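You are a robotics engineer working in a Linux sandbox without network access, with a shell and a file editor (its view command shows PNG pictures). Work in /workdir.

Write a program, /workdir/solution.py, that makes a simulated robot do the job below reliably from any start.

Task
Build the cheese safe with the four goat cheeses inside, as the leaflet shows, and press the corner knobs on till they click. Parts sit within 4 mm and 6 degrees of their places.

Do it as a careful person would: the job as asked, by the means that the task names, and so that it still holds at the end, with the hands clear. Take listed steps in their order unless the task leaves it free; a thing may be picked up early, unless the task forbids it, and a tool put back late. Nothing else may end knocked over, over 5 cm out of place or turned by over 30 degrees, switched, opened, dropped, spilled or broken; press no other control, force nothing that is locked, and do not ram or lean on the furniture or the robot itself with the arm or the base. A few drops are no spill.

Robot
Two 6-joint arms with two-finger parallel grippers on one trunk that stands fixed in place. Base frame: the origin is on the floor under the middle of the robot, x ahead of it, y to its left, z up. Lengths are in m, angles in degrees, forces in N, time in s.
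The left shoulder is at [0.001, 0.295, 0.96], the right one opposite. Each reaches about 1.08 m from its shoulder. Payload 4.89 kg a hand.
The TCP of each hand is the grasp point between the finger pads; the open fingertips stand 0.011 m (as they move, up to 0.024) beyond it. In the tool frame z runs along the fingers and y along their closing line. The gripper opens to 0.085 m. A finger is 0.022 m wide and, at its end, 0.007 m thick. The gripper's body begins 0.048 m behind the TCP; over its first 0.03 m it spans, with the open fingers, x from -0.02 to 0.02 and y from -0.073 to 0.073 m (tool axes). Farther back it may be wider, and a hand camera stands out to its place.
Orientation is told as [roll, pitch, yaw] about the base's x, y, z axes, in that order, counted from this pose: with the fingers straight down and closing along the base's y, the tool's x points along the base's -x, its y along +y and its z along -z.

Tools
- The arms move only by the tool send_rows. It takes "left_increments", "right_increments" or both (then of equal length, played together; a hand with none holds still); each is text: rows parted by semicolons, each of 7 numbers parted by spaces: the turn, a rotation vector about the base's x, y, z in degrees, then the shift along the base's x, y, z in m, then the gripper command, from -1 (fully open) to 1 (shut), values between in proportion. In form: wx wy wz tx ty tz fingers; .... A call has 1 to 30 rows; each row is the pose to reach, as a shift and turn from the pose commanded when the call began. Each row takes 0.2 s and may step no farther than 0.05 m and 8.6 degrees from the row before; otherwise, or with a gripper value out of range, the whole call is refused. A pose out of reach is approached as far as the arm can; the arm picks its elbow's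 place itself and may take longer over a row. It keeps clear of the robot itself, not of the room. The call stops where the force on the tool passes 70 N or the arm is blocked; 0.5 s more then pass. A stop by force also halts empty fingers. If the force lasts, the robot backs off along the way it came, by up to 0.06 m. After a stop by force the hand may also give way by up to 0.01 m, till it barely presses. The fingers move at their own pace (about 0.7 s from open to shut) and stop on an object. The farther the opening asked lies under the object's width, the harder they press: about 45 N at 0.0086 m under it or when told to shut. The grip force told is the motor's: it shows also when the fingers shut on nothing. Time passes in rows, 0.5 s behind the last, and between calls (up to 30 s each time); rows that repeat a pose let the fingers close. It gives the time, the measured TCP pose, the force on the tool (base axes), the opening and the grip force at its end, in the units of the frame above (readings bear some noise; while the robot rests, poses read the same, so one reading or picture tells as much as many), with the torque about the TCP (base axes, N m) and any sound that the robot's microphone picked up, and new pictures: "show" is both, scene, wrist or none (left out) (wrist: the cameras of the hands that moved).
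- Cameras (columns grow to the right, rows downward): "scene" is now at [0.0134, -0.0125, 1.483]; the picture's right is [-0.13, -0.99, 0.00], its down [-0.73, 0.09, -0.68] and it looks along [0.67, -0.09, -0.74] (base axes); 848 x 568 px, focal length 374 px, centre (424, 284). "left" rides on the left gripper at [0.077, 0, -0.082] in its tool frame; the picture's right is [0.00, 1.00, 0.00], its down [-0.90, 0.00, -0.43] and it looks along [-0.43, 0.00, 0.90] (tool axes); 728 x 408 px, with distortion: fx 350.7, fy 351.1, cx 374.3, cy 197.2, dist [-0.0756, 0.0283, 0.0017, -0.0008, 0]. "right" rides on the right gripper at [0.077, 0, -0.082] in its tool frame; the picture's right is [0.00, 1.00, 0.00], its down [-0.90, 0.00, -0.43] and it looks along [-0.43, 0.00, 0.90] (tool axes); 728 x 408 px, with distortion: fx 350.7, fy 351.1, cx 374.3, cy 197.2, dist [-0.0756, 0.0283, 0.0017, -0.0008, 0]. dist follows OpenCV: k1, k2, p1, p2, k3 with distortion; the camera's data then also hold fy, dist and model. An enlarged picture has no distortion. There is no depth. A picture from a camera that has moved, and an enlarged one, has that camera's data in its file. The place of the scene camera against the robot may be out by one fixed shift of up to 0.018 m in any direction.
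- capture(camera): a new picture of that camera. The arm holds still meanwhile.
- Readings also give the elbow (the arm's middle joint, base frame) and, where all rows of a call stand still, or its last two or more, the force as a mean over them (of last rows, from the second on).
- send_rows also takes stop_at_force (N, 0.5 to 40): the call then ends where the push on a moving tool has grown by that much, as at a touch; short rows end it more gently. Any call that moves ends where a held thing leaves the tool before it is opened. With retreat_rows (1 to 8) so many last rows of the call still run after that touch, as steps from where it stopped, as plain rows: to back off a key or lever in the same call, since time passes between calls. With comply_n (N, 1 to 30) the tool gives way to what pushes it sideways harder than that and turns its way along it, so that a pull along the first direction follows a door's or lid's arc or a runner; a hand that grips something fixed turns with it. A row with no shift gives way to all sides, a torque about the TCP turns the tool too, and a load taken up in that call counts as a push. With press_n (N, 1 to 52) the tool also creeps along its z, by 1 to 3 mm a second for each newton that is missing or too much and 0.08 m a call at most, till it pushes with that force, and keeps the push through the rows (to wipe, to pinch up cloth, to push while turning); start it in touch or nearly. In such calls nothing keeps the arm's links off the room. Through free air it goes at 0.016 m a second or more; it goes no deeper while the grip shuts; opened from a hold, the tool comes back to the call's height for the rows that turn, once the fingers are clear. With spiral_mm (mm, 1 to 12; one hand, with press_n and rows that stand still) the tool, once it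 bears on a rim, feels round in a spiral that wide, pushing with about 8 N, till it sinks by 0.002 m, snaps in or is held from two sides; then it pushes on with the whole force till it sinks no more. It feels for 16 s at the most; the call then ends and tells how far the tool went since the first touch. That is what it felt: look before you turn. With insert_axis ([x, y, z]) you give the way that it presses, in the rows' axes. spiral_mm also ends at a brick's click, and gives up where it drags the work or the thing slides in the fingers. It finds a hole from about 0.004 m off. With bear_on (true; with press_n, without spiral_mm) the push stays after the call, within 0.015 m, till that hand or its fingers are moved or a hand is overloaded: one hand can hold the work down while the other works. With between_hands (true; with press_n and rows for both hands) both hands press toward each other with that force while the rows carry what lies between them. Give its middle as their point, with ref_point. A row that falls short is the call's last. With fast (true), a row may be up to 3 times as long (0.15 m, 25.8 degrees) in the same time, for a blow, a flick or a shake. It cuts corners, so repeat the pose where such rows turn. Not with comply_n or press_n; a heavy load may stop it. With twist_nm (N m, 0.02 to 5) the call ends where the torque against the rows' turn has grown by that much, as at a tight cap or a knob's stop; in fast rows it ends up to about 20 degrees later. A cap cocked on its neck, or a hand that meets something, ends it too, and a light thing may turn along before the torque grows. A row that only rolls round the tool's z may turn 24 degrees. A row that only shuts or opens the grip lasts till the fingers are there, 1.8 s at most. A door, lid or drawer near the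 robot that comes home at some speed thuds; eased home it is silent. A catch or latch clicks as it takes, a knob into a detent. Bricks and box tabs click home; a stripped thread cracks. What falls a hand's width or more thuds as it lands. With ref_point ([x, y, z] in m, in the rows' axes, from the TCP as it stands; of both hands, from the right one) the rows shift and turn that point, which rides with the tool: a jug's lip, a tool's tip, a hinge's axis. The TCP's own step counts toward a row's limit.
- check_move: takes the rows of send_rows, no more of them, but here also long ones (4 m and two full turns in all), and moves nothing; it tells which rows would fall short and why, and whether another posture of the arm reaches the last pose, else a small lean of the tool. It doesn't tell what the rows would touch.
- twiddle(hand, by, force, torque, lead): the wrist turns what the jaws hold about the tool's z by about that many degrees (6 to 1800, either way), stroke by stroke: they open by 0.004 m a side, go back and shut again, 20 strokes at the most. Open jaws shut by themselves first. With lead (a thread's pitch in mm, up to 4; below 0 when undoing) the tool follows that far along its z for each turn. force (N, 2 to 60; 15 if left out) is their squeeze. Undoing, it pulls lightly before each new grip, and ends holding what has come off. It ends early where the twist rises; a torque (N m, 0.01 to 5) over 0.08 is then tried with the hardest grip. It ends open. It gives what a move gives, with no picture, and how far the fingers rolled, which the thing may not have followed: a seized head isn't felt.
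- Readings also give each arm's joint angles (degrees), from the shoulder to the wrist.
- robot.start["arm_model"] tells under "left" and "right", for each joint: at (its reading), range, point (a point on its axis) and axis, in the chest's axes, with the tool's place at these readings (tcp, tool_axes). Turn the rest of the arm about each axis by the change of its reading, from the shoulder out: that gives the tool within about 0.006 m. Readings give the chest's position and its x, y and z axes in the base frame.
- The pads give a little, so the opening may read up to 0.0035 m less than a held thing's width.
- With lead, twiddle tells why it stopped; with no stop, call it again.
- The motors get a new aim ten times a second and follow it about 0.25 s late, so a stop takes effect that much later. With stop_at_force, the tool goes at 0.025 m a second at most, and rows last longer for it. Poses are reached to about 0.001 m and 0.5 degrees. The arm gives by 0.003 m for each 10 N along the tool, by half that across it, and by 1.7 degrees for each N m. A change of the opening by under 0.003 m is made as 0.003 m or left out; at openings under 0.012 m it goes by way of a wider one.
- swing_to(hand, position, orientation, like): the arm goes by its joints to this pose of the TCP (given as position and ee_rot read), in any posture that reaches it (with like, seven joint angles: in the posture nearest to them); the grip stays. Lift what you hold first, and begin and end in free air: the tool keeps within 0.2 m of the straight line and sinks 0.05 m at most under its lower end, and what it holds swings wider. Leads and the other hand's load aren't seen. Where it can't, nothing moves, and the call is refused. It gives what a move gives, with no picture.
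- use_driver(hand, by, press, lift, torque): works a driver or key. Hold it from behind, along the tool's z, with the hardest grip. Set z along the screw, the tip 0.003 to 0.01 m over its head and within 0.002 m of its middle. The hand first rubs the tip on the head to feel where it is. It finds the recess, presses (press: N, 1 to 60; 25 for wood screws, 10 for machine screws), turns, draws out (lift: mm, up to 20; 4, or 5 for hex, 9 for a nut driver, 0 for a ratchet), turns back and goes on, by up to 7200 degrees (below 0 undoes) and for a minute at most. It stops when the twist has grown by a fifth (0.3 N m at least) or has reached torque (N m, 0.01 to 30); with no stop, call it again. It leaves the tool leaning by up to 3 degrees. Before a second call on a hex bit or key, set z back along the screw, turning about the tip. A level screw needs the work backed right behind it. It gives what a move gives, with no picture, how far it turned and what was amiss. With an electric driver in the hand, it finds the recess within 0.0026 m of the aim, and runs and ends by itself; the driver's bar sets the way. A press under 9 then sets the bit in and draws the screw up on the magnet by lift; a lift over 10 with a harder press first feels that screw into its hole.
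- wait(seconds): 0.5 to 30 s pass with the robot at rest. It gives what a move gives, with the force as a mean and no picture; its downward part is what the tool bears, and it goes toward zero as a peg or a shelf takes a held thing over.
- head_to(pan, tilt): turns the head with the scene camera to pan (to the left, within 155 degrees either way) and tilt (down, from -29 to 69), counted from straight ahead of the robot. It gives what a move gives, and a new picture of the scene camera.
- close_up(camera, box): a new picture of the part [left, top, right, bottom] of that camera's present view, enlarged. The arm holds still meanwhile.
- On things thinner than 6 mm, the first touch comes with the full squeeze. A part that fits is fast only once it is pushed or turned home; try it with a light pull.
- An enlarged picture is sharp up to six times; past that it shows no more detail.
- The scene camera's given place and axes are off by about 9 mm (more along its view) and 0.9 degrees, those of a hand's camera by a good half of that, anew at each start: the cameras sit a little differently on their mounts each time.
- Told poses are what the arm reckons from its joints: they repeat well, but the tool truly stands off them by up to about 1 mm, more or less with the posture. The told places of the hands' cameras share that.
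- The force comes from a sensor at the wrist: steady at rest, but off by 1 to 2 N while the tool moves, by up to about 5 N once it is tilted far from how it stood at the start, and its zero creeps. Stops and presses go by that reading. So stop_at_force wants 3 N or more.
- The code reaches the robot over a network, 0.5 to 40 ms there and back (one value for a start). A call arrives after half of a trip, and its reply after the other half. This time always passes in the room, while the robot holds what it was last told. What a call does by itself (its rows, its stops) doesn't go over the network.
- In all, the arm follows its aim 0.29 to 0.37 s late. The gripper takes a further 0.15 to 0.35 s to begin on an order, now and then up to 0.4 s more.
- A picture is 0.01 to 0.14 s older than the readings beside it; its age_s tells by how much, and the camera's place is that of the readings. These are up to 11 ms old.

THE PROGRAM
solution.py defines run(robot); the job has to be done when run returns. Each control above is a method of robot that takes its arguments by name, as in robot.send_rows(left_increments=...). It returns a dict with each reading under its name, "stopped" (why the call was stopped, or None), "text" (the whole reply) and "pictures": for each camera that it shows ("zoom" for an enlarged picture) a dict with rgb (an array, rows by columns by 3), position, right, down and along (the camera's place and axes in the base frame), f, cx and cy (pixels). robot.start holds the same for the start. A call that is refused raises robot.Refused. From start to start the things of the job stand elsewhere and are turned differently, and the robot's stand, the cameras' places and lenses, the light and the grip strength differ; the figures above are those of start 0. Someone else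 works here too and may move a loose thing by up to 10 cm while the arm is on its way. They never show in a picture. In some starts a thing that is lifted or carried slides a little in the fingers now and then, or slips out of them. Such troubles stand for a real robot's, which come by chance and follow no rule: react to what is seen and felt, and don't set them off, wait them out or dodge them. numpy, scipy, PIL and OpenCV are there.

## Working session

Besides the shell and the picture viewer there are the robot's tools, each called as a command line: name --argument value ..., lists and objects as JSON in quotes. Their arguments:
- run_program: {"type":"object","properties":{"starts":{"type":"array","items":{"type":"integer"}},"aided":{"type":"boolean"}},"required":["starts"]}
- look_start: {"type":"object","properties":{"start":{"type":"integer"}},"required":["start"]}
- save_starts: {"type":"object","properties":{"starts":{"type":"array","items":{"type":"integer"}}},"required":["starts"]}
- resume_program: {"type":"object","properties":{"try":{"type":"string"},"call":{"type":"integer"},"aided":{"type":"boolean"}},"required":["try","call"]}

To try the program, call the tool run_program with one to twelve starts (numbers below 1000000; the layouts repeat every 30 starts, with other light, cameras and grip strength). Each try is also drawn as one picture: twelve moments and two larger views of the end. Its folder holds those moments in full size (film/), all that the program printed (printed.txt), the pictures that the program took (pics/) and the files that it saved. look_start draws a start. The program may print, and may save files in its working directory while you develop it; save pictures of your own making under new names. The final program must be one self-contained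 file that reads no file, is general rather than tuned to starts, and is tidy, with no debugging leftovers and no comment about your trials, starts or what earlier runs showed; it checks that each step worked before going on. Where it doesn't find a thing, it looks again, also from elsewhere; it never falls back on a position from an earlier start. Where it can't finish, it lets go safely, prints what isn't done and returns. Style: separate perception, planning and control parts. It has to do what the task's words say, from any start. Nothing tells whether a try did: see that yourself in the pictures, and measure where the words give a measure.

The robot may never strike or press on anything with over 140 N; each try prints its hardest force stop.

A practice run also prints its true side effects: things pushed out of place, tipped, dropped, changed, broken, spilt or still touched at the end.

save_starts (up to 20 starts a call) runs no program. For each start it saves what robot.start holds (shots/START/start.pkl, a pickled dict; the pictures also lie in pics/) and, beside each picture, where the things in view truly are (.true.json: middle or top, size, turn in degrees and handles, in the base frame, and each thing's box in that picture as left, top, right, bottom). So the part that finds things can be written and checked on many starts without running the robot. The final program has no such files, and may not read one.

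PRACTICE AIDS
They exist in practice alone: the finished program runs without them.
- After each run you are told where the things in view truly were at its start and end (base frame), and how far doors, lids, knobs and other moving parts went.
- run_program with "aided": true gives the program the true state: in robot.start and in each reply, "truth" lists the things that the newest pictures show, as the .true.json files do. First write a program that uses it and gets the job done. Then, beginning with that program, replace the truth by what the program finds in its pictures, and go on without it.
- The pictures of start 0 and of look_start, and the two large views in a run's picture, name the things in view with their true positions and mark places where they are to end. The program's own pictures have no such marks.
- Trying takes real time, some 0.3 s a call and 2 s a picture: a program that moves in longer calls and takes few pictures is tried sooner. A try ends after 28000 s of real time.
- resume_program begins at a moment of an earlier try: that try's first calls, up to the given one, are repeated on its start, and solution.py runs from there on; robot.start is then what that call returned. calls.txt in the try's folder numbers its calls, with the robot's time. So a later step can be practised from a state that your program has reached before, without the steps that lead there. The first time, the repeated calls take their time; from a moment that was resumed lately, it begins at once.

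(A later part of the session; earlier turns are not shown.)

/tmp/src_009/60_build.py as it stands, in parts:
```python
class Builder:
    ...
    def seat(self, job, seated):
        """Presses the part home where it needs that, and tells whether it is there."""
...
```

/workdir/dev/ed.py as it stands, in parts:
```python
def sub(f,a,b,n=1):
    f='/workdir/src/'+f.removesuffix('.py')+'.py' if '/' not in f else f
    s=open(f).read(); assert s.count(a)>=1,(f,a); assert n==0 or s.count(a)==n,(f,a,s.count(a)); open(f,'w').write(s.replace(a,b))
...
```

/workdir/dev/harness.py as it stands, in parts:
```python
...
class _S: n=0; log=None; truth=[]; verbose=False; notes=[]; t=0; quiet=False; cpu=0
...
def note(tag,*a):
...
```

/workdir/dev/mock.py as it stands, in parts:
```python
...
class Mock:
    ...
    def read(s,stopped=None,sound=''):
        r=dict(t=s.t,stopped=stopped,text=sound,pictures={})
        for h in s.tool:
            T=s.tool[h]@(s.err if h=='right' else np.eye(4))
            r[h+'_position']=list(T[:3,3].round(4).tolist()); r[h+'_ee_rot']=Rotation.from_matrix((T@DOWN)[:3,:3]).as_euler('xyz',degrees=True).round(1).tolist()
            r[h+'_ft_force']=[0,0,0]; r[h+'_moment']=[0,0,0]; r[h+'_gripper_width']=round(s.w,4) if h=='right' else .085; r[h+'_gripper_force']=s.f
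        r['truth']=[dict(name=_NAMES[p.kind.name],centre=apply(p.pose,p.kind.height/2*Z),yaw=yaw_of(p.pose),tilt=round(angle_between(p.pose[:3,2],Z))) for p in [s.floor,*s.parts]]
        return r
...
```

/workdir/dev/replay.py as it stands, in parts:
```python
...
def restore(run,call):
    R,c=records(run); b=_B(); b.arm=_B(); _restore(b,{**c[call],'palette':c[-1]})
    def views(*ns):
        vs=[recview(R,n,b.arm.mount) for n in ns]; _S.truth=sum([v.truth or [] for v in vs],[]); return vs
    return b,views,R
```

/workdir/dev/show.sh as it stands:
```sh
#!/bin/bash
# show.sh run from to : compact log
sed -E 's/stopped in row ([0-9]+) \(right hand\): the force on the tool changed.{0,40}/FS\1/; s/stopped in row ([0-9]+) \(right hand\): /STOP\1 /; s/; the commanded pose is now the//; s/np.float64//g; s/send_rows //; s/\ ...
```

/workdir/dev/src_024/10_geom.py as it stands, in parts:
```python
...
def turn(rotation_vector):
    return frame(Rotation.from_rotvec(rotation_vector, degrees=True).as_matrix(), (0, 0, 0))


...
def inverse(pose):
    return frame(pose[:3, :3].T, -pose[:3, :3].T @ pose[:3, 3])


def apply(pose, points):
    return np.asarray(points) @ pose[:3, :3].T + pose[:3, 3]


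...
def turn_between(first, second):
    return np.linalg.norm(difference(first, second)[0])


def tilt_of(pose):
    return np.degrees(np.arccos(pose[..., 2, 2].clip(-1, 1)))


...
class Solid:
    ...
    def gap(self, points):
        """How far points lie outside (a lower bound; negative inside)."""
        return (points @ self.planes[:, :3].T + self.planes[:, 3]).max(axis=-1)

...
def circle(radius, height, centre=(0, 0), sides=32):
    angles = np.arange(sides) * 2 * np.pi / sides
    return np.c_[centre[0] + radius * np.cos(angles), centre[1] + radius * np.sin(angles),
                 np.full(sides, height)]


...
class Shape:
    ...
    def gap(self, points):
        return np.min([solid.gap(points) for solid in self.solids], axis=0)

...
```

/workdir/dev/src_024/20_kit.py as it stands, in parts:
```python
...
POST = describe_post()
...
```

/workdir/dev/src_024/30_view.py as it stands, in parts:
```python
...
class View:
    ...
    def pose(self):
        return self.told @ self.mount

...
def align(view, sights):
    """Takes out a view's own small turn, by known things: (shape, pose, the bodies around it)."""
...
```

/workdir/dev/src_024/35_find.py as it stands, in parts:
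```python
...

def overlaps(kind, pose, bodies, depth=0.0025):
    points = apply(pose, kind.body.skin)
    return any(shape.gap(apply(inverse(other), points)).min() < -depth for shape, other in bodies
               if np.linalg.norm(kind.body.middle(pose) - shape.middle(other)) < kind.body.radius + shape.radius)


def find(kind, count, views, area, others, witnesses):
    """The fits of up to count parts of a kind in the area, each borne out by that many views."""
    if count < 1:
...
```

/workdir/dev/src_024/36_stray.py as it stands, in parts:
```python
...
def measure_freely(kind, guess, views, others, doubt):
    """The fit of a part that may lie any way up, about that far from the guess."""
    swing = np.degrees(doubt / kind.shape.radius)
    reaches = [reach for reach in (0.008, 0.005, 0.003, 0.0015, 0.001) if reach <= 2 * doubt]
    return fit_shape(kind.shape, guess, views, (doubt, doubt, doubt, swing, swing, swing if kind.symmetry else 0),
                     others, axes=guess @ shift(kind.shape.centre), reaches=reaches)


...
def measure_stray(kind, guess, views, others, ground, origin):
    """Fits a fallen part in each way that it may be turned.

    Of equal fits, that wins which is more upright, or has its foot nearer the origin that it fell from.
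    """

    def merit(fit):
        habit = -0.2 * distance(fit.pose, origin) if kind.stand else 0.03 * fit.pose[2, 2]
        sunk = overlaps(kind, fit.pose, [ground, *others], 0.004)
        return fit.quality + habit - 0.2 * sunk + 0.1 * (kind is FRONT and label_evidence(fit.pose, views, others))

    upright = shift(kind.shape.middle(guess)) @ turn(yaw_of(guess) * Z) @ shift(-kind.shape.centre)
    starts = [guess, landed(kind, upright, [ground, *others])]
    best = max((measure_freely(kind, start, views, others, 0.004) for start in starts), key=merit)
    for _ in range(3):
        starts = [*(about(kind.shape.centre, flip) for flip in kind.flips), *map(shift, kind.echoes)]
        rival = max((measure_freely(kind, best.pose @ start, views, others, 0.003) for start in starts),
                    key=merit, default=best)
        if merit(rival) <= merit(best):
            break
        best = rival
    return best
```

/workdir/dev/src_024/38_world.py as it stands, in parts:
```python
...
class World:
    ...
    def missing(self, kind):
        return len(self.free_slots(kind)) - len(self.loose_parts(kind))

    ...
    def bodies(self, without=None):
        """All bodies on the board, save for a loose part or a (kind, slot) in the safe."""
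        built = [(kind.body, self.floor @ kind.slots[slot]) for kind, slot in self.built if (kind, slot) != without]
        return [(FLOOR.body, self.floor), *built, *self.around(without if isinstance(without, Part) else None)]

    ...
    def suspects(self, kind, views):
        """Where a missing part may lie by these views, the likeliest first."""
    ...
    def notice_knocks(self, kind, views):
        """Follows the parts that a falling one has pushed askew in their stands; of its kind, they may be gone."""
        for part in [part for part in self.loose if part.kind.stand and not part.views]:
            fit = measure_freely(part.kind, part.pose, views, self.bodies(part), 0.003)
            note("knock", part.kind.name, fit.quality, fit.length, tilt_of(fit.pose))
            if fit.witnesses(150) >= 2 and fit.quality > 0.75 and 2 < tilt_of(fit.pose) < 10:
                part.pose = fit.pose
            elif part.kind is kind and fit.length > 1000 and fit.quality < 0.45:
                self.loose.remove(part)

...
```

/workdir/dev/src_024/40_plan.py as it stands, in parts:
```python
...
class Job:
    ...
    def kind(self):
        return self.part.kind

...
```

```bash
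cd /workdir; sed -n 301,540p src/60_build.py; cat dev/drops.py dev/tough.py; cat dev/replay.py
```

```text
        elif pose is not part.pose:
            part.pose, part.views = at_height(levelled(pose), world.board.pose), ()
        self.release(job)

    def drag(self, part):
        """Drags a flat panel out over the edge of the board, if there is a way; tells whether it tried."""
        arm, plan = self.arm, self.planner.drag(part)
        if plan is None:
            return False
        tools, goal = plan
        self.travel(raised(tools[0], 0.04), self.planner.DRAG_OPENING)
        arm.move(raised(tools[0], HOVER))
        arm.push_down(tools[0], 4)
        arm.play(*(at_height(tool, arm.aim) for tool in tools[1:]), press_n=5)
        arm.move(raised(arm.aim, 0.04))
        part.pose, part.views = goal, ()
        if not self.inspect(part, goal):
            self.world.lose(part)
        return True

    def hand_over(self, job):
        """Gives the part in the right hand to the left one."""
        for _ in range(4):
            meeting, planned_grip = self.planner.meeting(job), job.grip
            if meeting is None:
                break
            pose, grip = meeting
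            self.carry(job, pose @ job.grip)
            self.check_grip(job, self.arm.look())
            if distance(job.grip, planned_grip) < 0.004:
                if self.take_over(Job(job.part, grip), self.arm.pose @ inverse(job.grip)):
                    self.release(job)
                    return
                self.planner.helper.misses.append(pose @ grip)
        raise Mishap(f"the {job.kind.name} can't be handed over")

    def take_over(self, offer, pose):
        """Has the left hand grip a part that is held at a pose; tells whether it does, or is parked again."""
        helper, tool = self.helper, pose @ offer.grip
        with contextlib.suppress(Mishap):
            self.move_helper(backed_off(tool, TAKING_WAY), wide_opening(offer.kind))
            if helper.play(tool, stop_at_force=4) and distance(helper.pose, tool) < 0.003 and helper.grip(offer):
                self.offer, offer.part.pose = offer, pose
                self.mind_helper()
                return True
            self.open_helper(offer)
        note("not taken", helper.readings["text"])
        self.park_helper()
        return False

    def present(self, offer):
        """Has the left hand hold its part upright for the right one, each time in another way. Returns the part."""
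        helper, world, part = self.helper, self.world, offer.part
        world.lose(part)
        world.loose.append(part)
        self.overlook(*self.STATIONS[0])
        route = self.planner.showing(offer, helper.aim, self.arm_bodies())
        if route is None:
            raise Mishap(f"the {part.kind.name} can't be held upright")
        helper.play(*route.rows)
        offer.shown.append(route.rows[-1])
        self.mind_helper()
        part.pose, part.views = helper.pose @ inverse(offer.grip), ()
        if not helper.holds(offer):
            self.offer, self.dropped = None, True
            world.lose(part, under=part.pose)
            raise Mishap(f"the {part.kind.name} has slipped out of the fingers")
        if self.inspect(part, part.pose):
            offer.grip = inverse(part.pose) @ helper.pose
        part.pose = helper.pose @ inverse(offer.grip)
        return part

    def arm_bodies(self):
        """The right arm with what it holds, for the left one to keep clear of."""
        held = [(self.job.kind.body, self.arm.pose @ inverse(self.job.grip))] if self.job else []
        return self.planner.kinematics.bodies(self.arm.pose, round(self.arm.width, 3)) + held

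    def mind_helper(self):
        """Tells the world where the left arm is, for the right one to keep clear of."""
        helper = self.helper
        bodies = self.planner.helper.kinematics.bodies(helper.pose, round(helper.width, 3))
        self.world.helper = bodies if distance(helper.pose, self.PARKED) > 0.01 else []

    def move_helper(self, goal, opening):
        self.world.helper = []
        obstacles = self.planner.obstacles(extra=self.arm_bodies())
        route = self.planner.helper.route(self.helper.aim, goal, hand(opening).skin, obstacles)
        try:
            if route is None:
                raise Mishap("there is no free way for the other hand")
            self.helper.opening = opening
            self.helper.move(*route.rows)
        finally:
            self.mind_helper()

    def open_helper(self, offer):
        """Opens the left hand and draws it back along its fingers."""
        self.offer = None
        self.helper.open_and_leave(wide_opening(offer.kind), backed_off(self.helper.aim, TAKING_WAY))

    def park_helper(self):
        """Takes the left hand out of the way, unless it holds a part."""
        if not self.offer and distance(self.helper.pose, self.PARKED) > 0.01:
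            self.move_helper(self.PARKED, self.helper.opening)

    # ---- Putting a part in ----

    def place(self, job):
        """Carries the part in hand to its slot, puts it in, and checks that it sits there."""
        arm, world, kind = self.arm, self.world, job.kind
        self.carry(job, job.hover(world.floor))
        arm.sounds["snap"], finish = 0, self.click_on if kind is KNOB else self.press_home
        for probes in self.PROBES:
            seated = self.line_up(job)
            if self.lower(job, seated, kind.travel, probes if kind.travel else probes[:1]) and finish(job, seated):
                break
            arm.move(*steps(arm.aim, raised(seated, entry_height(kind)), 0.01), job.hover(world.floor))
        else:
            raise Mishap(f"the {kind.name} doesn't go in")
        world.lose(job.part)
        world.built.append((kind, job.slot))
        self.release(job)
        views = [arm.look()]
        fit = world.measure_safe(views)
        world.take_stock(kind, fit.pose if fit.convincing else world.floor, views)
        if (kind, job.slot) not in world.built:
            raise Mishap(f"the {kind.name} didn't stay in its place")

    def carry(self, job, goal):
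        """Lifts the part clear of what it stands in, and takes it to the goal."""
        arm = self.arm
        for _ in range(3):
            lifted = raised(arm.aim, self.planner.lift(job.part, arm.aim @ inverse(job.grip)))
            route = self.planner.carry_route(job, lifted, goal)
            if route is None:
                raise Mishap(f"there is no free way for the {job.kind.name}")
            if arm.play(*steps(arm.aim, lifted, 0.008), lifted, *route.rows, goal):
                return
            self.check_grip(job, arm.look())
        raise Mishap(f"the arm was {arm.readings['stopped']}")

    def check_grip(self, job, view):
        """Makes sure that the part is still in the hand, and measures how it sits there."""
        if not self.arm.holds(job):
            raise Mishap(f"the {job.kind.name} has slipped out of the fingers")
        tool = self.arm.pose
        fit = measure_held(job.kind, job.grip, tool, [view], self.world.bodies(job.part))
        note("held", job, fit, tool, self.world)
        if fit.convincing:
            job.grip = inverse(fit.pose) @ tool

    def line_up(self, job):
        """Holds the part over its place by what the camera shows of both. Returns the tool's pose at the seat."""
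        arm, world = self.arm, self.world
        for _ in range(4):
            view = arm.look()
            self.check_grip(job, view)
            safe = world.measure_safe([view], job.part, [(job.kind.body, arm.pose @ inverse(job.grip))])
            note("safe", safe, job, arm.pose)
            if safe.quality < 0.5:
                raise Mishap("the safe isn't where it was")
            hover = job.hover(safe.pose)
            rotation, vector = difference(arm.pose, hover)
            if np.linalg.norm(vector) < 0.005 and np.linalg.norm(rotation) < 2:
                break
            self.carry(job, hover)
        return safe.pose @ job.seat @ job.grip

    def lower(self, job, seated, travel, probes):
        """Lowers the part at each probe (mm aside) in turn; tells whether it got past the rim of its place."""
        arm, kind = self.arm, job.kind
        if np.linalg.norm((arm.aim - seated)[:2, 3]) > 0.01:
            arm.move(at_height(seated, arm.aim))
        for probe in probes:
            gap = arm.push_down(shift(self.world.floor[:3, :2] @ probe / 1000) @ seated, kind.force)
            note("gap", kind.name, probe, gap)
            if not arm.holds(job):
                raise Mishap(f"the {kind.name} has slipped out of the fingers")
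            if gap < max(travel - 0.004, 0.0025):
                return True
            arm.move(raised(arm.aim, 0.006))
        return False

    def press_home(self, job, seated):
        """Presses the part on where it stands proud, and tells whether it is at its seat."""
        arm, kind = self.arm, job.kind
        gap = arm.pose[2, 3] - seated[2, 3]
        if kind.travel and gap > 0.0015:
            gap = arm.push_down(at_height(arm.aim, seated), kind.press)
            note("pressed", kind.name, gap)
        return gap < 0.0025

    def click_on(self, job, seated):
        """Makes a knob click. Where the fingers slid on it first, their shut tips press it on."""
        arm = self.arm
        if arm.sounds["snap"]:
            return True
        if arm.pose[2, 3] - seated[2, 3] > 0.0035:
            return False
        top = apply(self.world.floor @ job.seat, KNOB.height * Z)
        on_top = backed_off(frame(arm.aim[:3, :3], top), fingertip(0.0))
        self.world.lose(job.part, under=on_top)
        self.release(job, raised(on_top, HOVER))
        arm.set_opening(0.0)
        self.press_knob(on_top)
        return True

    def press_knob(self, on_top):
        gap = self.arm.push_down(on_top, KNOB.press)
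        note("pressed from above", gap, self.arm.sounds)
        if not self.arm.sounds["snap"] and gap > 0.002:
            self.arm.move(backed_off(self.arm.aim, 0.03))
            raise Mishap("a knob doesn't click")

    def secure_knobs(self):
        """Presses those knobs again that may not be home: all of them if one was heard to come loose."""
        for slot in range(len(KNOB.slots)) if self.arm.sounds["pop"] else self.world.proud:
            on_top = self.planner.knob_press(slot)
            if on_top is None:
                raise Mishap("a knob can't be pressed")
            self.travel(raised(on_top, 2 * HOVER), 0.0)
            self.arm.sounds["snap"] = 0
            self.press_knob(on_top)
            self.arm.move(raised(on_top, 4 * HOVER))


def run(robot):
    builder = Builder(robot)
    try:
        builder.build()
    except Mishap as mishap:
        print(f"Stopped because {mishap}.")
        if builder.world:
            builder.give_up()
    else:
        if not builder.unfinished():
            print("The cheese safe is built.")
    if builder.unfinished():
        print(f"Not in place: {builder.unfinished()}.")

# ---- practice only: open the fingers in the middle of some carries ----
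_carry=Builder.carry
def _dropping(self,job,goal):
    key=(job.kind.name[:4],sum(k is job.kind for k,_ in self.world.built))
    if _S.plan is None: _S.plan=_PLAN(np.random.default_rng(int(abs(self.world.floor[0,3]*1e6))%1000+_SEED)); _log('drop plan',_S.plan,show=True)
    if key not in _S.plan or job.slot is None: return _carry(self,job,goal)
    d=_S.plan.pop(key); arm=self.arm
    lifted=raised(arm.aim,self.planner.lift(job.part,arm.aim@inverse(job.grip))); route=self.planner.carry_route(job,lifted,goal)
    rows=[arm.aim,*steps(arm.aim,lifted,0.008),lifted,*route.rows]
    cum=np.cumsum([distance(a,b) for a,b in zip(rows,rows[1:])]); d=0.08+(d-.1)/.15*(min(.25,cum[-1])-.08); k=min(int(np.searchsorted(cum,d)),len(cum)-2); rows=rows[1:k+3]
    while len(rows)>30: arm.play(*rows[:10]); rows=rows[10:]; k-=10
    g=lambda i:1-2*(arm.opening if i<k-1 else job.kind.hold.width+.012)/FULL_OPENING
    arm.readings=self.robot.send_rows(right_increments=';'.join(' '.join('%.5f'%v for v in np.r_[(*difference(arm.aim,r),g(i))]) for i,r in enumerate(rows)))
    arm.aim=arm.pose; arm.play(arm.aim)
    _log('DROPPED',key,'at %.2f'%d,apply(inverse(self.world.floor),(arm.pose@inverse(job.grip))[:3,3]),show=True)
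    self.check_grip(job,arm.look()); _carry(self,job,goal)
Builder.carry=_dropping; _S.plan=None; _SEED=0
def _PLAN(r): return {(k,int(r.integers(n))):round(r.uniform(.1,.25),2) for k,n in(('rack',1),('chee',4),('post',4),('gauz',3),('fron',1),('roof',1),('knob',4))}
class _Done(BaseException): pass
_UNTIL=99
_pick=Builder.pick
def _pick2(self,kind):
    if len(self.world.built)>=_UNTIL: raise _Done
    return _pick(self,kind)
Builder.pick=_pick2

# ---- practice only: go on after a failed rescue ----
_fill=Builder.fill; _look=Builder.look_for; _S.vain=set(); Builder.PATIENCE=6
def _look2(self,kind):
    if kind in _S.vain: return
    _look(self,kind)
    if self.world.missing(kind): _S.vain.add(kind); _log('NOT FOUND',kind.name,[(t['centre'],t['tilt']) for t in _S.truth if t['name']==_NAMES[kind.name]],show=True)
def _fill2(self,kind):
    if kind is CHEESE and self.world.free_slots(RACK): return
    try: _fill(self,kind)
    except Mishap as m:
        _log('FAILED',kind.name,m,show=True); self.give_up()
        if kind is POST: raise
    except Exception: _log(_tb.format_exc(),show=True); self.give_up()
Builder.fill=_fill2; Builder.look_for=_look2
def _PLAN(r):
    p={}
    for k,n,m in _COUNTS:
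        for i in r.permutation(n)[:int(m)+(r.random()<m%1)]: p[k,int(i)]=round(r.uniform(.1,.25),2)
    return p
_COUNTS=(("rack",1,.25),("chee",4,.5),("post",4,1),("gauz",3,2),("fron",1,1),("roof",1,.5),("knob",4,2))
exec(open('/workdir/dev/data.py').read())
_h=open('/workdir/dev/harness.py').read(); exec(_h[:_h.index('class _Recorder')]); _S.verbose=True
class _B: pass
def restore(run,call):
    R,c=records(run); b=_B(); b.arm=_B(); _restore(b,{**c[call],'palette':c[-1]})
    def views(*ns):
        vs=[recview(R,n,b.arm.mount) for n in ns]; _S.truth=sum([v.truth or [] for v in vs],[]); return vs
    return b,views,R
```

```bash
cd /workdir; cat dev/mock.py; ls dev; cat dev/ed.py; nproc; ls runs | tail -30
```

```text
"""A crude offline stand-in for the robot (flat rendering, no dynamics), to shake out logic errors."""
import sys,os,glob,json,pickle
exec(''.join(open(f).read() for f in sorted(glob.glob('/workdir/src/*.py')))+open('/workdir/dev/harness.py').read()+"\n_RESUME=''\n")
LAYOUT={RACK:[(-.3,.105,0)],CHEESE:[(u,-.105,0) for u in(.15,.23,.31,.39)],POST:[(u,v,0) for u in(.145,.2) for v in(-.035,.025)],PANEL:[(u,-.061,90) for u in(-.418,-.362,-.306)],FRONT:[(-.25,-.061,90)],ROOF:[(.34,.05,0)],KNOB:[(u,v,0) for u in(-.14,-.195) for v in(-.107,-.047)]}
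COL={FLOOR:(215,150,70),RACK:(215,180,120),CHEESE:(225,225,210),POST:(220,185,110),PANEL:(50,110,85),FRONT:(150,40,35),ROOF:(220,190,115),KNOB:(70,38,25)}
DARK=(60,35,25)
def painted(k):
    out=[(s,COL[k]) for s in k.shape.solids]
    if k is ROOF: out=[out[0]]+[(s,DARK) for s,c in out[1:]]
    if k is FRONT: out[-2]=(out[-2][0],(220,215,190)); out[-1]=(out[-1][0],(200,160,60))
    for i,m in enumerate(m for m in k.shape.marks if len(m)>2): out.append((Solid(np.vstack([m+[0,0,1e-4],m-[0,0,1e-3]])),(50,55,60) if k is FLOOR and i==0 else DARK))
    return out
PAINT={k:painted(k) for k in COL}
class Mock:
    class Refused(Exception): pass
    def __init__(s,n,events=()):
        s.st=st=pickle.load(open(f'/workdir/shots/{n}/start.pkl','rb')); s.rng=np.random.default_rng(n); s.events=list(events); s.n=0
        t=[t for t in json.load(open(f'/workdir/shots/{n}/pics/000_scene.true.json'))['things'] if 'floor' in t['name']][0]
        s.F=F=shift([*t['centre'][:2],0.742])@turn(t['yaw']*Z); s.floor=Part(FLOOR,F)
        s.parts=[Part(k,F@shift([u,v,0])@turn(a*Z)) for k,L in LAYOUT.items() for u,v,a in L]
        s.static=[(box((-.6,.6),(-.27,.32),(-.05,-.012)),(200,140,70),F@shift([0,.1,0])),(box((-.44,.445),(-.146,.184),(-.012,0)),(125,128,135),F)]
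        s.static+=[(so,DARK,p.pose) for p in s.parts if p.kind.stand for so in p.kind.stand.solids]
        s.tool={h:frame(Rotation.from_euler('xyz',st[h+'_ee_rot'],degrees=True).as_matrix(),st[h+'_position'])@DOWN for h in('left','right')}
        s.w=0.085; s.f=0; s.held=None; s.t=0; s.err=np.eye(4); s.clicked=set()
        s.cam=inverse(s.tool['right'])@View(st['pictures']['right']).told; s.cam[:3,3]=CAMERA_PLACE
        s.mount=shift(s.rng.normal(0,.003,3))@turn(s.rng.normal(0,.3,3)); s.smount=shift(s.rng.normal(0,.005,3))@turn(s.rng.normal(0,.5,3))
        s.start={**st,**s.read()}; s.rays={}
    def read(s,stopped=None,sound=''):
        r=dict(t=s.t,stopped=stopped,text=sound,pictures={})
        for h in s.tool:
            T=s.tool[h]@(s.err if h=='right' else np.eye(4))
            r[h+'_position']=list(T[:3,3].round(4).tolist()); r[h+'_ee_rot']=Rotation.from_matrix((T@DOWN)[:3,:3]).as_euler('xyz',degrees=True).round(1).tolist()
            r[h+'_ft_force']=[0,0,0]; r[h+'_moment']=[0,0,0]; r[h+'_gripper_width']=round(s.w,4) if h=='right' else .085; r[h+'_gripper_force']=s.f
        r['truth']=[dict(name=_NAMES[p.kind.name],centre=apply(p.pose,p.kind.height/2*Z),yaw=yaw_of(p.pose),tilt=round(angle_between(p.pose[:3,2],Z))) for p in [s.floor,*s.parts]]
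        return r
    def render(s,pic,told,mount,extra):
        v=View({**pic,'position':told[:3,3],'right':told[:3,0],'down':told[:3,1],'along':told[:3,2]},mount); W,H=v.size
        if W not in s.rays:
            xy=(np.dstack(np.meshgrid(np.arange(W),np.arange(H)))-v.middle)/v.focal
            if v.distortion is not None: xy=cv2.undistortPoints(xy.reshape(-1,1,2),np.eye(3),np.array(v.distortion,float)).reshape(H,W,2)
            s.rays[W]=np.dstack([xy,np.ones((H,W))]).astype(np.float32)
        R=s.rays[W]; im=np.zeros((H,W,3),np.float32)+(110,60,50); dep=np.full((H,W),9.,np.float32)
        for so,col,T in s.static+[(so,c,p.pose) for p in [s.floor,*s.parts] for so,c in PAINT[p.kind]]+extra:
            L=inverse(v.pose)@T; c=apply(L,so.corners)
            if c[:,2].max()<0.01: continue
            if c[:,2].min()<0.02: x0,y0,x1,y1=0,0,W,H
            else: px=v.pixels(c); m=3+0.04*np.ptp(px,axis=0).max(); x0,y0=np.maximum(px.min(0)-m,0).astype(int); x1,y1=np.minimum(px.max(0)+m,(W,H)).astype(int)
            if x1<=x0 or y1<=y0: continue
            n=(so.planes[:,:3]@L[:3,:3].T).astype(np.float32); d=(so.planes[:,3]-n@L[:3,3]).astype(np.float32)
            rate=R[y0:y1,x0:x1]@n.T; rate[np.abs(rate)<1e-9]=1e-9; t=-d/rate
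            en=np.where(rate<0,t,-1); k=en.argmax(-1); en=en.max(-1); hit=(en<np.where(rate>0,t,9).min(-1))&(en>0)&(en<dep[y0:y1,x0:x1])
            sh=0.68+0.32*(so.planes[:,:3]@T[:3,:3].T)@unit(np.array([-.45,.2,.87]))
            dep[y0:y1,x0:x1][hit]=en[hit]; im[y0:y1,x0:x1][hit]=sh[k[hit]][:,None]*col
        im=cv2.GaussianBlur(im,(0,0),0.8)+s.rng.normal(0,1.5,im.shape)
        return {**pic,'rgb':im.clip(0,255).astype(np.uint8),'position':told[:3,3],'right':told[:3,0],'down':told[:3,1],'along':told[:3,2]}
    def tick(s):
        s.n+=1
        for e in list(s.events):
            if e(s): s.events.remove(e)
    def capture(s,camera):
        s.tick(); pic=s.st['pictures'][camera]; T=s.tool['right']@s.err
        p=s.render(pic,View(pic).told,s.smount,[]) if camera=='scene' else s.render(pic,T@s.cam,s.mount,[(so,(30,30,30),T) for so in fingers(round(s.w,3)).solids[1:3]+fingers(round(s.w,3)).solids[5:7]]+[(so,(30,30,30) if i%2==0 else (130,130,130),T@shift((0,np.sign(so.centre[1])*(s.w-.085)/2,fingertip(s.w)-fingertip(.085)))) for i,so in enumerate(open_pads().solids)])
        return dict(stopped=None,text='',pictures={camera:p},truth=s.read()['truth'])
    def head_to(s,pan,tilt): return s.capture('scene')
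    def wait(s,seconds): return s.read()
    def support(s,p):
        """The height at which the part comes to rest where it is, and the slot's pose if it's over one."""
        k=p.kind
        for sl in k.slots:
            for a in np.arange(0,360,k.symmetry) if k.symmetry else [yaw_of(inverse(s.floor.pose@sl)@p.pose)]:
                S=s.floor.pose@sl@turn(a*Z); low=k.body.corners[k.body.corners[:,2]<1e-4]
                miss=np.linalg.norm((apply(S,low)-apply(p.pose,low))[:,:2],axis=1).max()
                if miss<0.0018 or (not k.travel and miss<0.01): return S[2,3],(S if k.travel else None)
                if miss<0.01: return S[2,3]+k.travel,None
        inside=np.abs(apply(inverse(s.floor.pose),p.pose[:3,3])[:2]).max()<0.095
        return 0.742+(max(0.03,*[q.pose[2,3]-.742+.01 for q in s.parts if q.kind in(RACK,ROOF) and q is not p and distance(q.pose,s.floor.pose)<.16]+[0]) if inside else 0),None
    def send_rows(s,left_increments=None,right_increments=None,**kw):
        s.tick(); h='left' if left_increments else 'right'; rows=np.array([[float(x) for x in r.split()] for r in (left_increments or right_increments).split(';')])
        A=prev=s.tool[h]; assert len(rows)<=30 and np.abs(rows[:,6]).max()<=1; stopped=None; sound=''
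        for r in rows:
            B=displaced(A,r[:3],r[3:6]); a,d=difference(prev,B)
            if np.linalg.norm(a)>8.6 or np.linalg.norm(d)>0.05: raise s.Refused('row too long')
            prev=B
        s.t+=0.2*len(rows)+0.7
        if h=='left': s.tool[h]=B; return s.read()
        if np.abs(rows[:,:6]).max()>1e-4: s.err=shift(s.rng.normal(0,.0002,3))@turn(s.rng.normal(0,.1,3))
        want=(1-rows[-1,6])/2*.085
        if s.held and want>s.held[0].kind.hold.width+.001: s.drop()
        for r in rows:
            B=displaced(A,r[:3],r[3:6]); T=B@s.err
            if s.held:
                p,G=s.held; old=p.pose; p.pose=T@inverse(G); z,S=s.support(p); sinking=p.pose[2,3]<old[2,3]-0.001 and np.linalg.norm((p.pose-old)[:2,3])<0.004
                if p.kind is KNOB and S is not None and id(p) not in s.clicked and sinking and p.pose[2,3]<z+0.003:
                    if kw.get('stop_at_force',70)<15: z+=0.003
                    else: s.clicked.add(id(p)); sound='heard: snap'
                if p.pose[2,3]<z-0.0005 and sinking:
                    B=raised(B,z-p.pose[2,3]); p.pose=raised(p.pose,z-p.pose[2,3]); stopped='stopped: the force on the tool changed'
            s.tool[h]=B; T=B@s.err
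            pts=apply(T,hand(round(max(s.w,want),3)).skin)
            for q in [s.floor,*s.parts]:
                if not(s.held and q is s.held[0]) and q.kind.body.gap(apply(inverse(q.pose),pts)).min()<-0.001: print('MOCK: hand touches',q.kind.name,'call',s.n)
            if stopped: break
        if not s.held and want<0.001 and kw.get('stop_at_force',0)>30:
            tip=apply(s.tool[h],fingertip(0.)*Z)
            for p in s.parts:
                if p.kind is KNOB and np.linalg.norm((tip-p.pose[:3,3])[:2])<0.008 and tip[2]<p.pose[2,3]+.023:
                    p.pose[2,3]=0.742+ROOF_TOP; s.tool[h]=raised(s.tool[h],p.pose[2,3]+.023-tip[2]); stopped='stopped: force'
                    if id(p) not in s.clicked: s.clicked.add(id(p)); sound='heard: snap'
            return s.read(stopped,sound)
        if not s.held:
            s.w=want; s.f=0 if want>0.001 else 45
            for p in s.parts:
                c=apply(inverse(T)@p.pose,p.kind.hold.height*Z)
                if want<p.kind.hold.width and np.linalg.norm(c)<0.027 and abs(c[1])<0.012:
                    p.pose=shift(-c[1]*T[:3,1])@p.pose; s.held=(p,inverse(p.pose)@T); s.w=p.kind.hold.width; s.f=6 if want else 45
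        return s.read(stopped,sound)
    def drop(s):
        p=s.held[0]; s.held=None; z,S=s.support(p); hz=p.pose[2,3]
        p.pose=levelled(p.pose) if S is None else S.copy(); p.pose[2,3]=hz if p.kind is KNOB and S is not None and id(p) not in s.clicked and hz<z+.011 else z
    def report(s):
        bad=[]
        for p in s.parts:
            d=min(distance(p.pose,s.floor.pose@sl) for sl in p.kind.slots)
            if d>0.003: bad.append((p.kind.name,round(d,3)))
        print('MOCK RESULT',bad or 'all in place','clicks',len(s.clicked))
if __name__=='__main__':
    os.makedirs('/tmp/mock/'+sys.argv[1],exist_ok=True); os.chdir('/tmp/mock/'+sys.argv[1]); ev=[]
    if len(sys.argv)>2: exec(open('/workdir/dev/events.py').read()); ev=eval(sys.argv[2])
    m=Mock(int(sys.argv[1]),ev); run(m); m.report()
a1.py
a2.py
a3.py
a4.py
a5.py
a6.py
a7.py
aligned.pkl
b1.py
b2.py
b3.py
b4.py
b5.py
b6.py
base.py
build.py
c1.py
c10.py
c11.py
c12.py
c13.py
c2.py
c3.py
c4.py
c5.py
c6.py
c7.py
c8.py
c9.py
chain.py
cover.py
data.py
draw.py
drops.py
e1.py
e2.py
e3.py
e4.py
e5.py
ed.py
events.py
f1.py
f2.py
f3.py
facing.py
fall.py
harness.py
kin.py
lg.sh
lib.py
lib0.py
mk.sh
mock.py
mont.py
mount0.pkl
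mounts.pkl
p1.py
p2.py
patch_survey.py
replay.py
rig.py
s1.py
show.sh
src_012
src_013
src_018
src_020
src_022
src_024
summ.py
summ.txt
t1.py
t10.py
t11.py
t12.py
t13.py
t14.py
t15.py
t2.py
t3.py
t4.py
t5.py
t6.py
t7.py
t8.py
t9.py
tools.py
tough.py
x_hand.py
x_pinch.py
x_scoop.py
def sub(f,a,b,n=1):
    f='/workdir/src/'+f.removesuffix('.py')+'.py' if '/' not in f else f
    s=open(f).read(); assert s.count(a)>=1,(f,a); assert n==0 or s.count(a)==n,(f,a,s.count(a)); open(f,'w').write(s.replace(a,b))
def cut(f,a,b,new):
    """replace from the start of a up to (not including) b"""
    f='/workdir/src/'+f.removesuffix('.py')+'.py' if '/' not in f else f
    s=open(f).read(); assert s.count(a)==1,(f,a,s.count(a)); i=s.index(a); j=s.index(b,i+1) if b else len(s); open(f,'w').write(s[:i]+new+s[j:])
2
013_start340
013_start341
013_start342
013_start343
013_start344
013_start345
014_start336
015_start336
016_start336
017_start336
018_start346
018_start347
019_start347
020_start348
020_start349
020_start350
020_start351
021_start352
021_start353
021_start354
021_start355
022_start356
022_start357
022_start358
022_start359
023_start356
024_start360
024_start361
024_start362
024_start363
```

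```bash
cd /workdir; cat > /tmp/e.py <<'EOF'
exec(open('/workdir/dev/ed.py').read())
# 1: facing
sub('36_stray','''            break
        best = rival
    return best
''','''            break
        best = rival
    if kind is not POST:
        return best
    facings = [measure_freely(kind, best.pose @ turn(angle * Z), views, others, 0.001) for angle in (0, 90, 180, 270)]
    note("post facings", [round(fit.evidence) for fit in facings], [round(turn_between(fit.pose, guess)) for fit in facings])
    return max(facings, key=lambda fit: fit.evidence + 20 * (turn_between(fit.pose, guess) < 45))
''')
sub('36_stray','''    Of equal fits, that wins which is more upright, or has its foot nearer the origin that it fell from.
''','''    Of equal fits, that wins which is more upright, or has its foot nearer the origin that it fell from.
    The way that a post's grooves face is told by how much of its outline shows as edges.
''')
# 2: press only a small gap
sub('60_build','''        """Presses the part on where it stands proud, and tells whether it is at its seat."""''','''        """Presses the part on where it stands a little proud, and tells whether it is at its seat."""''')
sub('60_build','if kind.travel and gap > 0.0015:','if kind.travel and 0.0015 < gap < 0.016:')
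# 3: own stands
sub('35_find','''def overlaps(kind, pose, bodies, depth=0.0025):
    points = apply(pose, kind.body.skin)
    return any(shape.gap(apply(inverse(other), points)).min() < -depth for shape, other in bodies
               if np.linalg.norm(kind.body.middle(pose) - shape.middle(other)) < kind.body.radius + shape.radius)
''','''def overlaps(kind, pose, bodies, depth=0.0025):
    """Whether a part at this pose is sunk that deep in one of the bodies, other than a stand of its kind."""
    points, middle = apply(pose, kind.body.skin), kind.body.middle(pose)
    near = [(shape, other) for shape, other in bodies
            if np.linalg.norm(middle - shape.middle(other)) < kind.body.radius + shape.radius]
    return any(shape.gap(apply(inverse(other), points)).min() < -depth for shape, other in near
               if shape is not kind.stand)
''')
# 4: knocks
sub('38_world','''            fit = measure_freely(part.kind, part.pose, views, self.bodies(part), 0.003)
            note("knock"''','''            others = self.bodies(part)
            fit = measure_freely(part.kind, part.pose, views, others, 0.003)
            if fit.quality < 0.7:
                askew = (part.pose @ turn(4 * axis) for axis in circle(1, 0, sides=8))
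                fit = max([fit, *(measure_freely(part.kind, pose, views, others, 0.003) for pose in askew)],
                          key=lambda fit: fit.quality)
            note("knock"''')
EOF
python /tmp/e.py; cat > /tmp/t.py <<'EOF'
exec(open('/workdir/dev/replay.py').read())
b,views,R=restore('024_start362',113); w=b.world
print([(p.kind.name,np.round(apply(inverse(w.floor),p.pose[:3,3]),3).tolist()) for p in w.loose if p.kind is POST], w.missing(POST))
ns=[n for n in sorted(R) if 114<=n<=150 and R[n].get('pictures')] if isinstance(R,dict) else None
print(ns)
EOF
export OMP_NUM_THREADS=1 OPENBLAS_NUM_THREADS=1; python /tmp/t.py; cat dev/data.py
```

```text
[('post', [0.2, -0.034, 0.001]), ('post', [0.145, -0.034, 0.001]), ('post', [0.2, 0.026, 0.001])] 1
None
exec(open('/workdir/dev/lib.py').read())
def wview(p,M=np.eye(4)):
    p=loadpic(p)
    T=p['tool'] if 'tool' in p else frame(Rotation.from_euler('xyz',p['rot'],degrees=True).as_matrix(),p['tcp'])@DOWN
    v=View(p,M,[(fingers(round(p.get('width',0.085),3)),T)]); v.tool=T; v.truth=p.get('truth'); return v
def floor_of(tr): return tpose([t for t in tr if 'floor' in t['name']][0])
def load006(s):
    vs=[wview(f'/workdir/runs/006_start{s}/{n}.pkl') for n in('s0','s1','s2')]
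    F=floor_of(sum([v.truth for v in vs],[]))
    def posed(v): return F@shift(v[:3])@turn(v[3:6])
    def mounted(v): return shift(v[6:9])@turn(v[9:])
    def sample(v,r):
        for w in vs: w.mount=mounted(v)
        return [EdgeSamples(w,FLOOR.shape,posed(v),(),r) for w in vs]
    v,q,l=adjust(sample,lambda v,g:g.predicted(posed(v),g.view.told@mounted(v)),(.0007,.0007,.0005,.2,.2,.3,.006,.006,.006,.7,.7,.7),(0.02,0.012,0.005,0.002,0.001))
    for w in vs: w.mount=mounted(v)
    near={n:wview(f'/workdir/runs/006_start{s}/{n}.pkl',mounted(v)) for n in('post','pan','knob','rack','ch1','ch2','ch3','ch4')}
    return levelled(posed(v)),vs,near
def load008(s):
    R,c=records(f'008_start{s}'); st=c[12]
    return st['floor'],[recview(R,n,st['mount']) for n in(4,6,8,10,12)],R,c
SURVEYS=[os.path.basename(p) for p in sorted(glob.glob('/workdir/runs/0*_start*')) if os.path.basename(p)[:3] in('008','010','011') or os.path.basename(p) in('009_start304','009_start306')]
def survey_views(run):
    """Raw wrist views of a recorded survey (mount = identity), the true floor, and the records."""
    R,c=records(run); n=5 if run[:3] in('008','009') else 9
    idx=[i for i,e in enumerate(R) if e[0]=='capture' and e[1]['camera']=='right'][:n]
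    tr=sum([R[i][2].get('truth') or [] for i in idx],[])
    return [recview(R,i) for i in idx],floor_of(tr),R
def true_mount(vs,F):
    def posed(v): return F@shift(v[:3])@turn(v[3:6])
    def mounted(v): return shift(v[6:9])@turn(v[9:])
    def sample(v,r):
        for w in vs: w.mount=mounted(v)
        return [EdgeSamples(w,FLOOR.shape,posed(v),(),r) for w in vs]
    v,q,l=adjust(sample,lambda v,g:g.predicted(posed(v),g.view.told@mounted(v)),(.0007,.0007,.00001,.2,.2,.4,.006,.006,.006,.7,.7,.7),(0.02,0.012,0.005,0.002,0.001))
    for w in vs: w.mount=mounted(v)
    return mounted(v),posed(v),q
def aligned(run):
    F,M=pickle.load(open('/workdir/dev/aligned.pkl','rb'))[run]; vs=survey_views(run)[0]
    for v,m in zip(vs,M): v.mount=m
    return vs,F
```

```bash
cd /workdir; cat > /tmp/t.py <<'EOF'
exec(open('/workdir/dev/replay.py').read())
b,views,R=restore('024_start362',113); w=b.world
ns=[n for n in range(114,135) if R[n][0]=='capture']; print(ns)
vs=views(*ns[:3]); w.align(vs); w.notice_knocks(POST,vs)
for p in w.suspects(POST,vs): print('suspect',apply(inverse(w.floor),p.middle),tilt_of(p.pose))
print([(t['centre'],t['tilt']) for t in _S.truth if 'post' in t['name']][:4])
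EOF
cat > /tmp/t2.py <<'EOF'
exec(open('/workdir/dev/replay.py').read())
b,views,R=restore('024_start360',186); w=b.world
ns=[n for n in range(187,250) if R[n][0]=='capture']; print(ns)
import subprocess
EOF
export OMP_NUM_THREADS=1 OPENBLAS_NUM_THREADS=1; python /tmp/t.py & python /tmp/t2.py; wait; dev/show.sh 024_start360 186 250 | cut -c1-220 | head -90
```

```text
[188, 190, 192, 194, 196, 198, 202, 208, 211, 213, 215, 222, 228, 231, 233, 235, 241, 244, 246, 248]
[115, 117, 119, 121, 123, 125, 127, 129, 131, 133]
  knock front panel 0.7802 969.0 0.1281
  knock gauze panel 0.0 0.0 0.0
  knock gauze panel 1.0 24.0 0.1467
  knock gauze panel 0.2 15.0 3.9916
  knock post 0.7577 1065.0 4.6257
  knock post 0.85 1140.0 4.1778
  knock post 0.7915 1194.0 0.2736
  guesses post [0.5664 0.5408 0.5234]
  post facings [133, 73, -52, 14] [5, 94, 176, 86]
  post facings [-49, -61, 5, 8] [179, 174, 172, 175]
  post facings [-267, -337, -312, -257] [174, 175, 167, 167]
 suspect post q 0.64/1416 uvh [ 0.1619 -0.0134  0.0585] tilt 146 yaw -174 err [ 8.2 -5.7 -6.3] true tilt 38
 suspect post q 0.56/1218 uvh [ 0.1534 -0.0179  0.0641] tilt 142 yaw -76 err [-1.  -2.8 -0.7] true tilt 38
 suspect post q 0.30/1023 uvh [ 0.1724 -0.0164  0.077 ] tilt 3 yaw -27 err [ 13.5 -15.3  12.2] true tilt 38
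suspect [ 0.1534 -0.0179  0.0641] 142.48207811124226
[([0.892, -0.419, 0.821], 4), ([0.937, -0.46, 0.821], 5), ([0.915, -0.407, 0.807], 38), ([0.977, -0.412, 0.82], 0)]
   #187 377.4 n13  [0.8793, -0.3649, 1.0414] [0.1, -10.0, 115.1] F [0.4, 0.7, 1.1] w 0.0852 0.0  
   #189 380.0 n9  [0.7698, -0.3449, 1.0416] [0.0, -10.1, 45.2] F [1.4, 0.3, 1.0] w 0.0852 0.2  
   #191 382.5 n9  [0.7504, -0.2348, 1.0417] [-0.2, -9.8, -24.8] F [1.4, -0.4, 0.9] w 0.0852 0.1  
  knock front panel 0.8765 2094.063 0.2516
  knock gauze panel 0.9191 519.0 0.2299
  knock gauze panel 0.942 207.0 0.2663
  knock gauze panel 0.8462 117.0 0.0505
  knock post 0.8392 1269.0 0.031
  knock post 0.788 750.0 0.0313
  knock post 0.7633 1977.0 1.231
  guesses post [0.4363 0.4276 0.4219]
 suspect post q 0.98/1836 uvh [-0.0737  0.0464  0.0576] tilt 116 yaw 141 err [0.2 0.7 0.7] true tilt 116
 suspect post q 0.25/831 uvh [ 0.0603 -0.1688  0.0011] tilt 82 yaw -124 err [-153.9  -34.4  -76.8] true tilt 0
 suspect post q 0.24/855 uvh [-0.0335 -0.1717 -0.0093] tilt 87 yaw -104 err [-125.3 -182.2  -66.2] true tilt 116
   #193 387.9 n3  [0.7739, -0.1577, 0.9943] [-0.3, -9.9, -35.0] F [1.6, -0.3, 0.9] w 0.0852 0.0  
   #195 391.3 n13  [0.7913, -0.2217, 0.9939] [0.2, -10.1, 65.0] F [0.5, 0.7, 0.9] w 0.0852 0.0  
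 fallen post rough 0.93 q 0.93 [543. 615.] moved (0.2 0.1 -0.1 mm; 0.1 -0.0 89.5) uvh [-0.0738  0.0466  0.0578] tilt 116 yaw 93 err [0.3 0.8 0.9] true tilt 116
  catches post 332 50.5389
  meeting 40.6878 0.0173 20.0 77.3 [-0.0163  0.      0.028 ]
 catch post cost 51 lean 29 slant (0.0 -6.3 0.8 mm; -15.0 0.0 0.0) grip [-0.     -0.0158  0.1048] tilt 105
   #197 396.7 n13  [0.7845, -0.124, 0.8724] [-25.3, -14.9, -28.8] F [2.0, -0.9, 0.9] w 0.0324 0.1  
 fallen post rough 0.92 q 0.94 [675.] moved (0.2 0.1 0.7 mm; -0.3 0.0 -0.2) uvh [-0.074   0.0462  0.0571] tilt 116 yaw 94 err [-0.1  0.7  0.1] true tilt 116
   #199 401.4 n3 f4 [0.7817, -0.1675, 0.801] [-25.2, -15.4, -28.8] F [1.5, 0.1, 1.6] w 0.0324 0.1  
   #200 402.7 n1  [0.7816, -0.1675, 0.801] [-25.2, -15.4, -28.8] F [1.3, 0.2, 1.4] w 0.02 26.9  
  meeting 40.1578 0.0175 20.0 77.3 [-0.0163  0.      0.028 ]
   #201 408.6 n24  [0.6364, -0.0136, 1.0483] [-13.1, 15.4, -101.8] F [1.2, 0.1, 0.2] w 0.02 26.8  
 held post q 0.80/478 vs grip (-0.3 0.4 -0.1 mm; -0.1 0.3 -0.2) err(-0.0 -0.9 0.1; yaw -9.6 tilt 92)
   #203 412.9 L15  [0.5232, -0.0741, 1.0531] [-77.2, -0.7, 81.1] F [0.5, -0.6, 0.5] w 0.0552 0.1  
   #204 417.0 L2 f4 [0.606, -0.0862, 1.0344] [-77.4, -0.6, 81.0] F [-0.3, -0.7, 1.2] w 0.0552 0.0  
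   #205 418.5 L1  [0.606, -0.0861, 1.0344] [-77.6, -0.1, 81.0] F [0.5, -0.6, 1.6] w 0.0204 26.7  
   #206 420.6 n5  [0.6503, -0.0388, 1.1252] [-13.1, 15.5, -101.9] F [0.7, 1.2, 0.0] w 0.0324 0.0  
   #207 423.6 n11  [0.7563, -0.2623, 1.042] [0.1, -9.8, -14.9] F [1.2, 0.4, 1.2] w 0.0852 0.0  
   #209 427.6 L15  [0.6135, -0.0347, 0.9816] [130.3, -89.8, -145.4] F [0.3, -0.3, 0.7] w 0.02 26.7  
   #210 429.9 n8  [0.5935, -0.0134, 1.2265] [0.1, -10.0, -35.1] F [0.9, 0.3, 1.1] w 0.0852 0.2  
   #212 433.3 n13  [0.6112, -0.0784, 1.2269] [-0.1, -10.2, 65.1] F [0.6, 0.7, 0.6] w 0.0852 0.1  
 fallen post rough 0.82 q 0.81 [375. 489.] moved (0.1 0.6 1.2 mm; 0.4 -0.5 -90.4) uvh [-0.3033  0.021   0.2913] tilt 1 yaw -61 err [-0.3  0.8  1.4] true tilt 1
  job post 3 0 180 0 232.719
  job post 3 0 0 0 240.7308
  job post 3 0 90 0 247.2229
  job post 3 0 270 0 248.2111
  catches post 2121 16.1129
  meeting 22.1262 0.02 0.0 60.0 [ 0.0163 -0.      0.028 ]
 catch post cost 16 lean 30 slant (0.0 0.0 0.0 mm; 0.0 0.0 0.0) grip [0.0082 0.     0.0961] tilt 30
   #214 456.6 n21  [0.614, -0.0862, 1.1232] [0.9, 30.0, -105.2] F [0.6, 1.3, 1.4] w 0.0316 0.0  
 fallen post rough 0.68 q 0.81 [414.] moved (-0.0 0.0 -0.3 mm; -0.2 0.6 -0.0) uvh [-0.3027  0.0204  0.291 ] tilt 1 yaw -61 err [-0.3 -0.1  1.1] true tilt 1
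   #216 461.1 n3 f4 [0.6267, -0.0473, 1.0505] [0.5, 30.8, -105.3] F [0.2, 0.8, 1.5] w 0.0316 0.0  
   #217 462.6 n1  [0.6267, -0.0473, 1.0505] [0.5, 30.8, -105.2] F [0.2, 0.8, 1.3] w 0.02 27.5  
   #218 464.9 L5  [0.5317, -0.0135, 0.9817] [135.9, -89.9, -151.2] F [0.4, -0.7, 0.7] w 0.0552 0.0  
   #219 469.0 L17  [0.3501, 0.5494, 1.2002] [-0.4, 0.0, -0.1] F [0.8, 0.3, -0.1] w 0.0552 0.1  
  meeting 22.1569 0.02 0.0 59.9352 [ 0.0163 -0.      0.028 ]
   #220 476.0 n30  [0.6302, -0.0402, 1.0511] [0.1, 0.0, 120.0] F [1.0, 0.6, 0.9] w 0.02 26.2  
   #221 476.9 n1  [0.6302, -0.0402, 1.0511] [0.1, 0.0, 119.9] F [1.0, 0.2, 1.1] w 0.02 27.1  
 held post q 0.92/744 vs grip (1.8 0.3 -0.2 mm; 0.0 -0.5 0.0) err(1.5 -0.1 0.5; yaw -0.1 tilt 30)
   #223 480.4 L13  [0.5718, 0.0593, 1.0401] [-0.3, -59.4, -59.9] F [0.6, -0.1, 0.4] w 0.0552 0.0  
   #224 484.5 L2 f4 [0.609, -0.0034, 0.9967] [0.2, -59.4, -60.4] F [0.8, 0.0, 0.1] w 0.0552 0.1  
   #225 486.2 L1  [0.609, -0.0033, 0.9966] [0.0, -59.4, -60.0] F [1.3, 0.1, -0.3] w 0.02 26.6  
   #226 488.7 n5  [0.6301, -0.0403, 1.1341] [0.0, 0.0, 119.9] F [0.4, 0.6, 0.1] w 0.0324 0.1  
   #227 493.3 n19  [0.7558, -0.2628, 1.0417] [-0.2, -10.1, -15.0] F [1.3, 0.0, 1.7] w 0.0852 0.1  
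   #229 495.3 L5  [0.6179, -0.0281, 0.9819] [49.2, -89.9, -94.2] F [0.3, -0.6, -0.7] w 0.02 26.8  
   #230 497.6 n8  [0.594, -0.0145, 1.2268] [-0.2, -10.0, -34.8] F [1.2, -0.1, 1.2] w 0.0852 0.0  
   #232 501.1 n13  [0.6116, -0.0791, 1.2268] [0.1, -10.0, 65.1] F [0.7, 1.0, 0.4] w 0.0852 0.1  
 fallen post rough 0.89 q 0.89 [531. 387.] moved (0.3 -0.1 1.2 mm; -0.0 -0.0 -90.2) uvh [-0.302   0.0205  0.2916] tilt 0 yaw 90 err [0.2 0.5 0.6] true tilt 0
  job post 1 0 0 0 223.2349
  option 65.9813 14
  job post 1 0 90 0 225.7512
  option 65.9813 14
  job post 1 0 270 0 227.7349
  option 65.9813 14
  job post 1 0 180 0 232.2349
   #234 504.5 n3  [0.6286, -0.0399, 1.1711] [0.1, -0.2, 44.7] F [1.3, 0.9, 1.5] w 0.0364 0.0  
 fallen post rough 0.87 q 0.84 [357.] moved (0.1 0.1 0.0 mm; -0.1 0.1 -0.0) uvh [-0.3022  0.0207  0.2916] tilt 0 yaw 90 err [0.3 0.8 0.7] true tilt 0
   #236 509.8 n3 f4 [0.6296, -0.0393, 1.0885] [0.1, -0.2, 44.7] F [1.1, 0.6, 1.4] w 0.0364 0.1  
   #237 511.1 n1  [0.6296, -0.0393, 1.0885] [0.1, -0.2, 44.6] F [1.0, 0.5, 1.3] w 0.02 26.5  
   #238 513.3 L5  [0.5579, 0.0321, 0.9817] [-30.4, -89.8, -14.5] F [0.5, -1.6, -0.7] w 0.0552 0.0  
   #239 517.9 L18  [0.3499, 0.5493, 1.2] [-0.1, -0.2, 0.0] F [0.7, -0.3, 0.2] w 0.0552 0.1  
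   #240 522.4 n17  [0.8286, -0.3731, 0.9178] [-0.1, -0.3, 45.2] F [1.1, 0.5, 1.4] w 0.02 26.7  
 held post q 0.65/516 vs grip (-0.1 -0.1 -0.3 mm; -0.1 0.2 0.1) err(1.3 0.2 0.7; yaw -90.7 tilt 0)
 safe q 0.91/930 err(-0.1 1.3 0.3; yaw 0.1 tilt 0) part vs seat (-1.6 -0.0 31.1 mm; -0.2 0.3 0.2)
   #242 525.4 n2 f8 [0.8295, -0.373, 0.8872] [-0.2, -0.4, 45.2] F [0.9, 0.6, 3.0] w 0.02 27.1 FS2
  gap post (0, 0) 0.0005
   #243 527.5 n5  [0.829, -0.3726, 0.9697] [0.1, -0.3, 45.2] F [1.1, 0.5, 0.5] w 0.0364 0.1  
 placed post 1 q 0.74/366 (0.2 -0.1 -0.4 mm; -0.1 -0.0 0.5) err(1.6 1.0 0.2; yaw -91.0 tilt 0)
   #245 529.1 n4  [0.7901, -0.2769, 1.042] [0.2, 0.0, 14.8] F [1.0, 0.6, 0.3] w 0.0848 0.0  
 placed cheese 0 q 0.98/171 (-0.3 0.5 -0.2 mm; 0.0 0.0 0.0) err(0.1 -0.0 0.9; yaw -18.9 tilt 0)
 placed cheese 1 q 1.00/162 (0.1 0.3 -0.1 mm; 0.0 0.0 -0.0) err(-0.4 0.1 0.8; yaw -15.9 tilt 0)
 placed cheese 2 q 1.00/120 (-0.3 0.0 -0.1 mm; 0.0 0.0 0.0) err(0.2 0.3 0.8; yaw -1.9 tilt 0)
 placed cheese 3 q 1.00/159 (0.7 -0.4 -0.2 mm; 0.0 0.0 0.0) err(-1.4 0.9 0.9; yaw -16.9 tilt 0)
== call 246 t 529 cpu 127 built 6
  job post 2 0 180 10 103.4975
  option 27.0799 15
```

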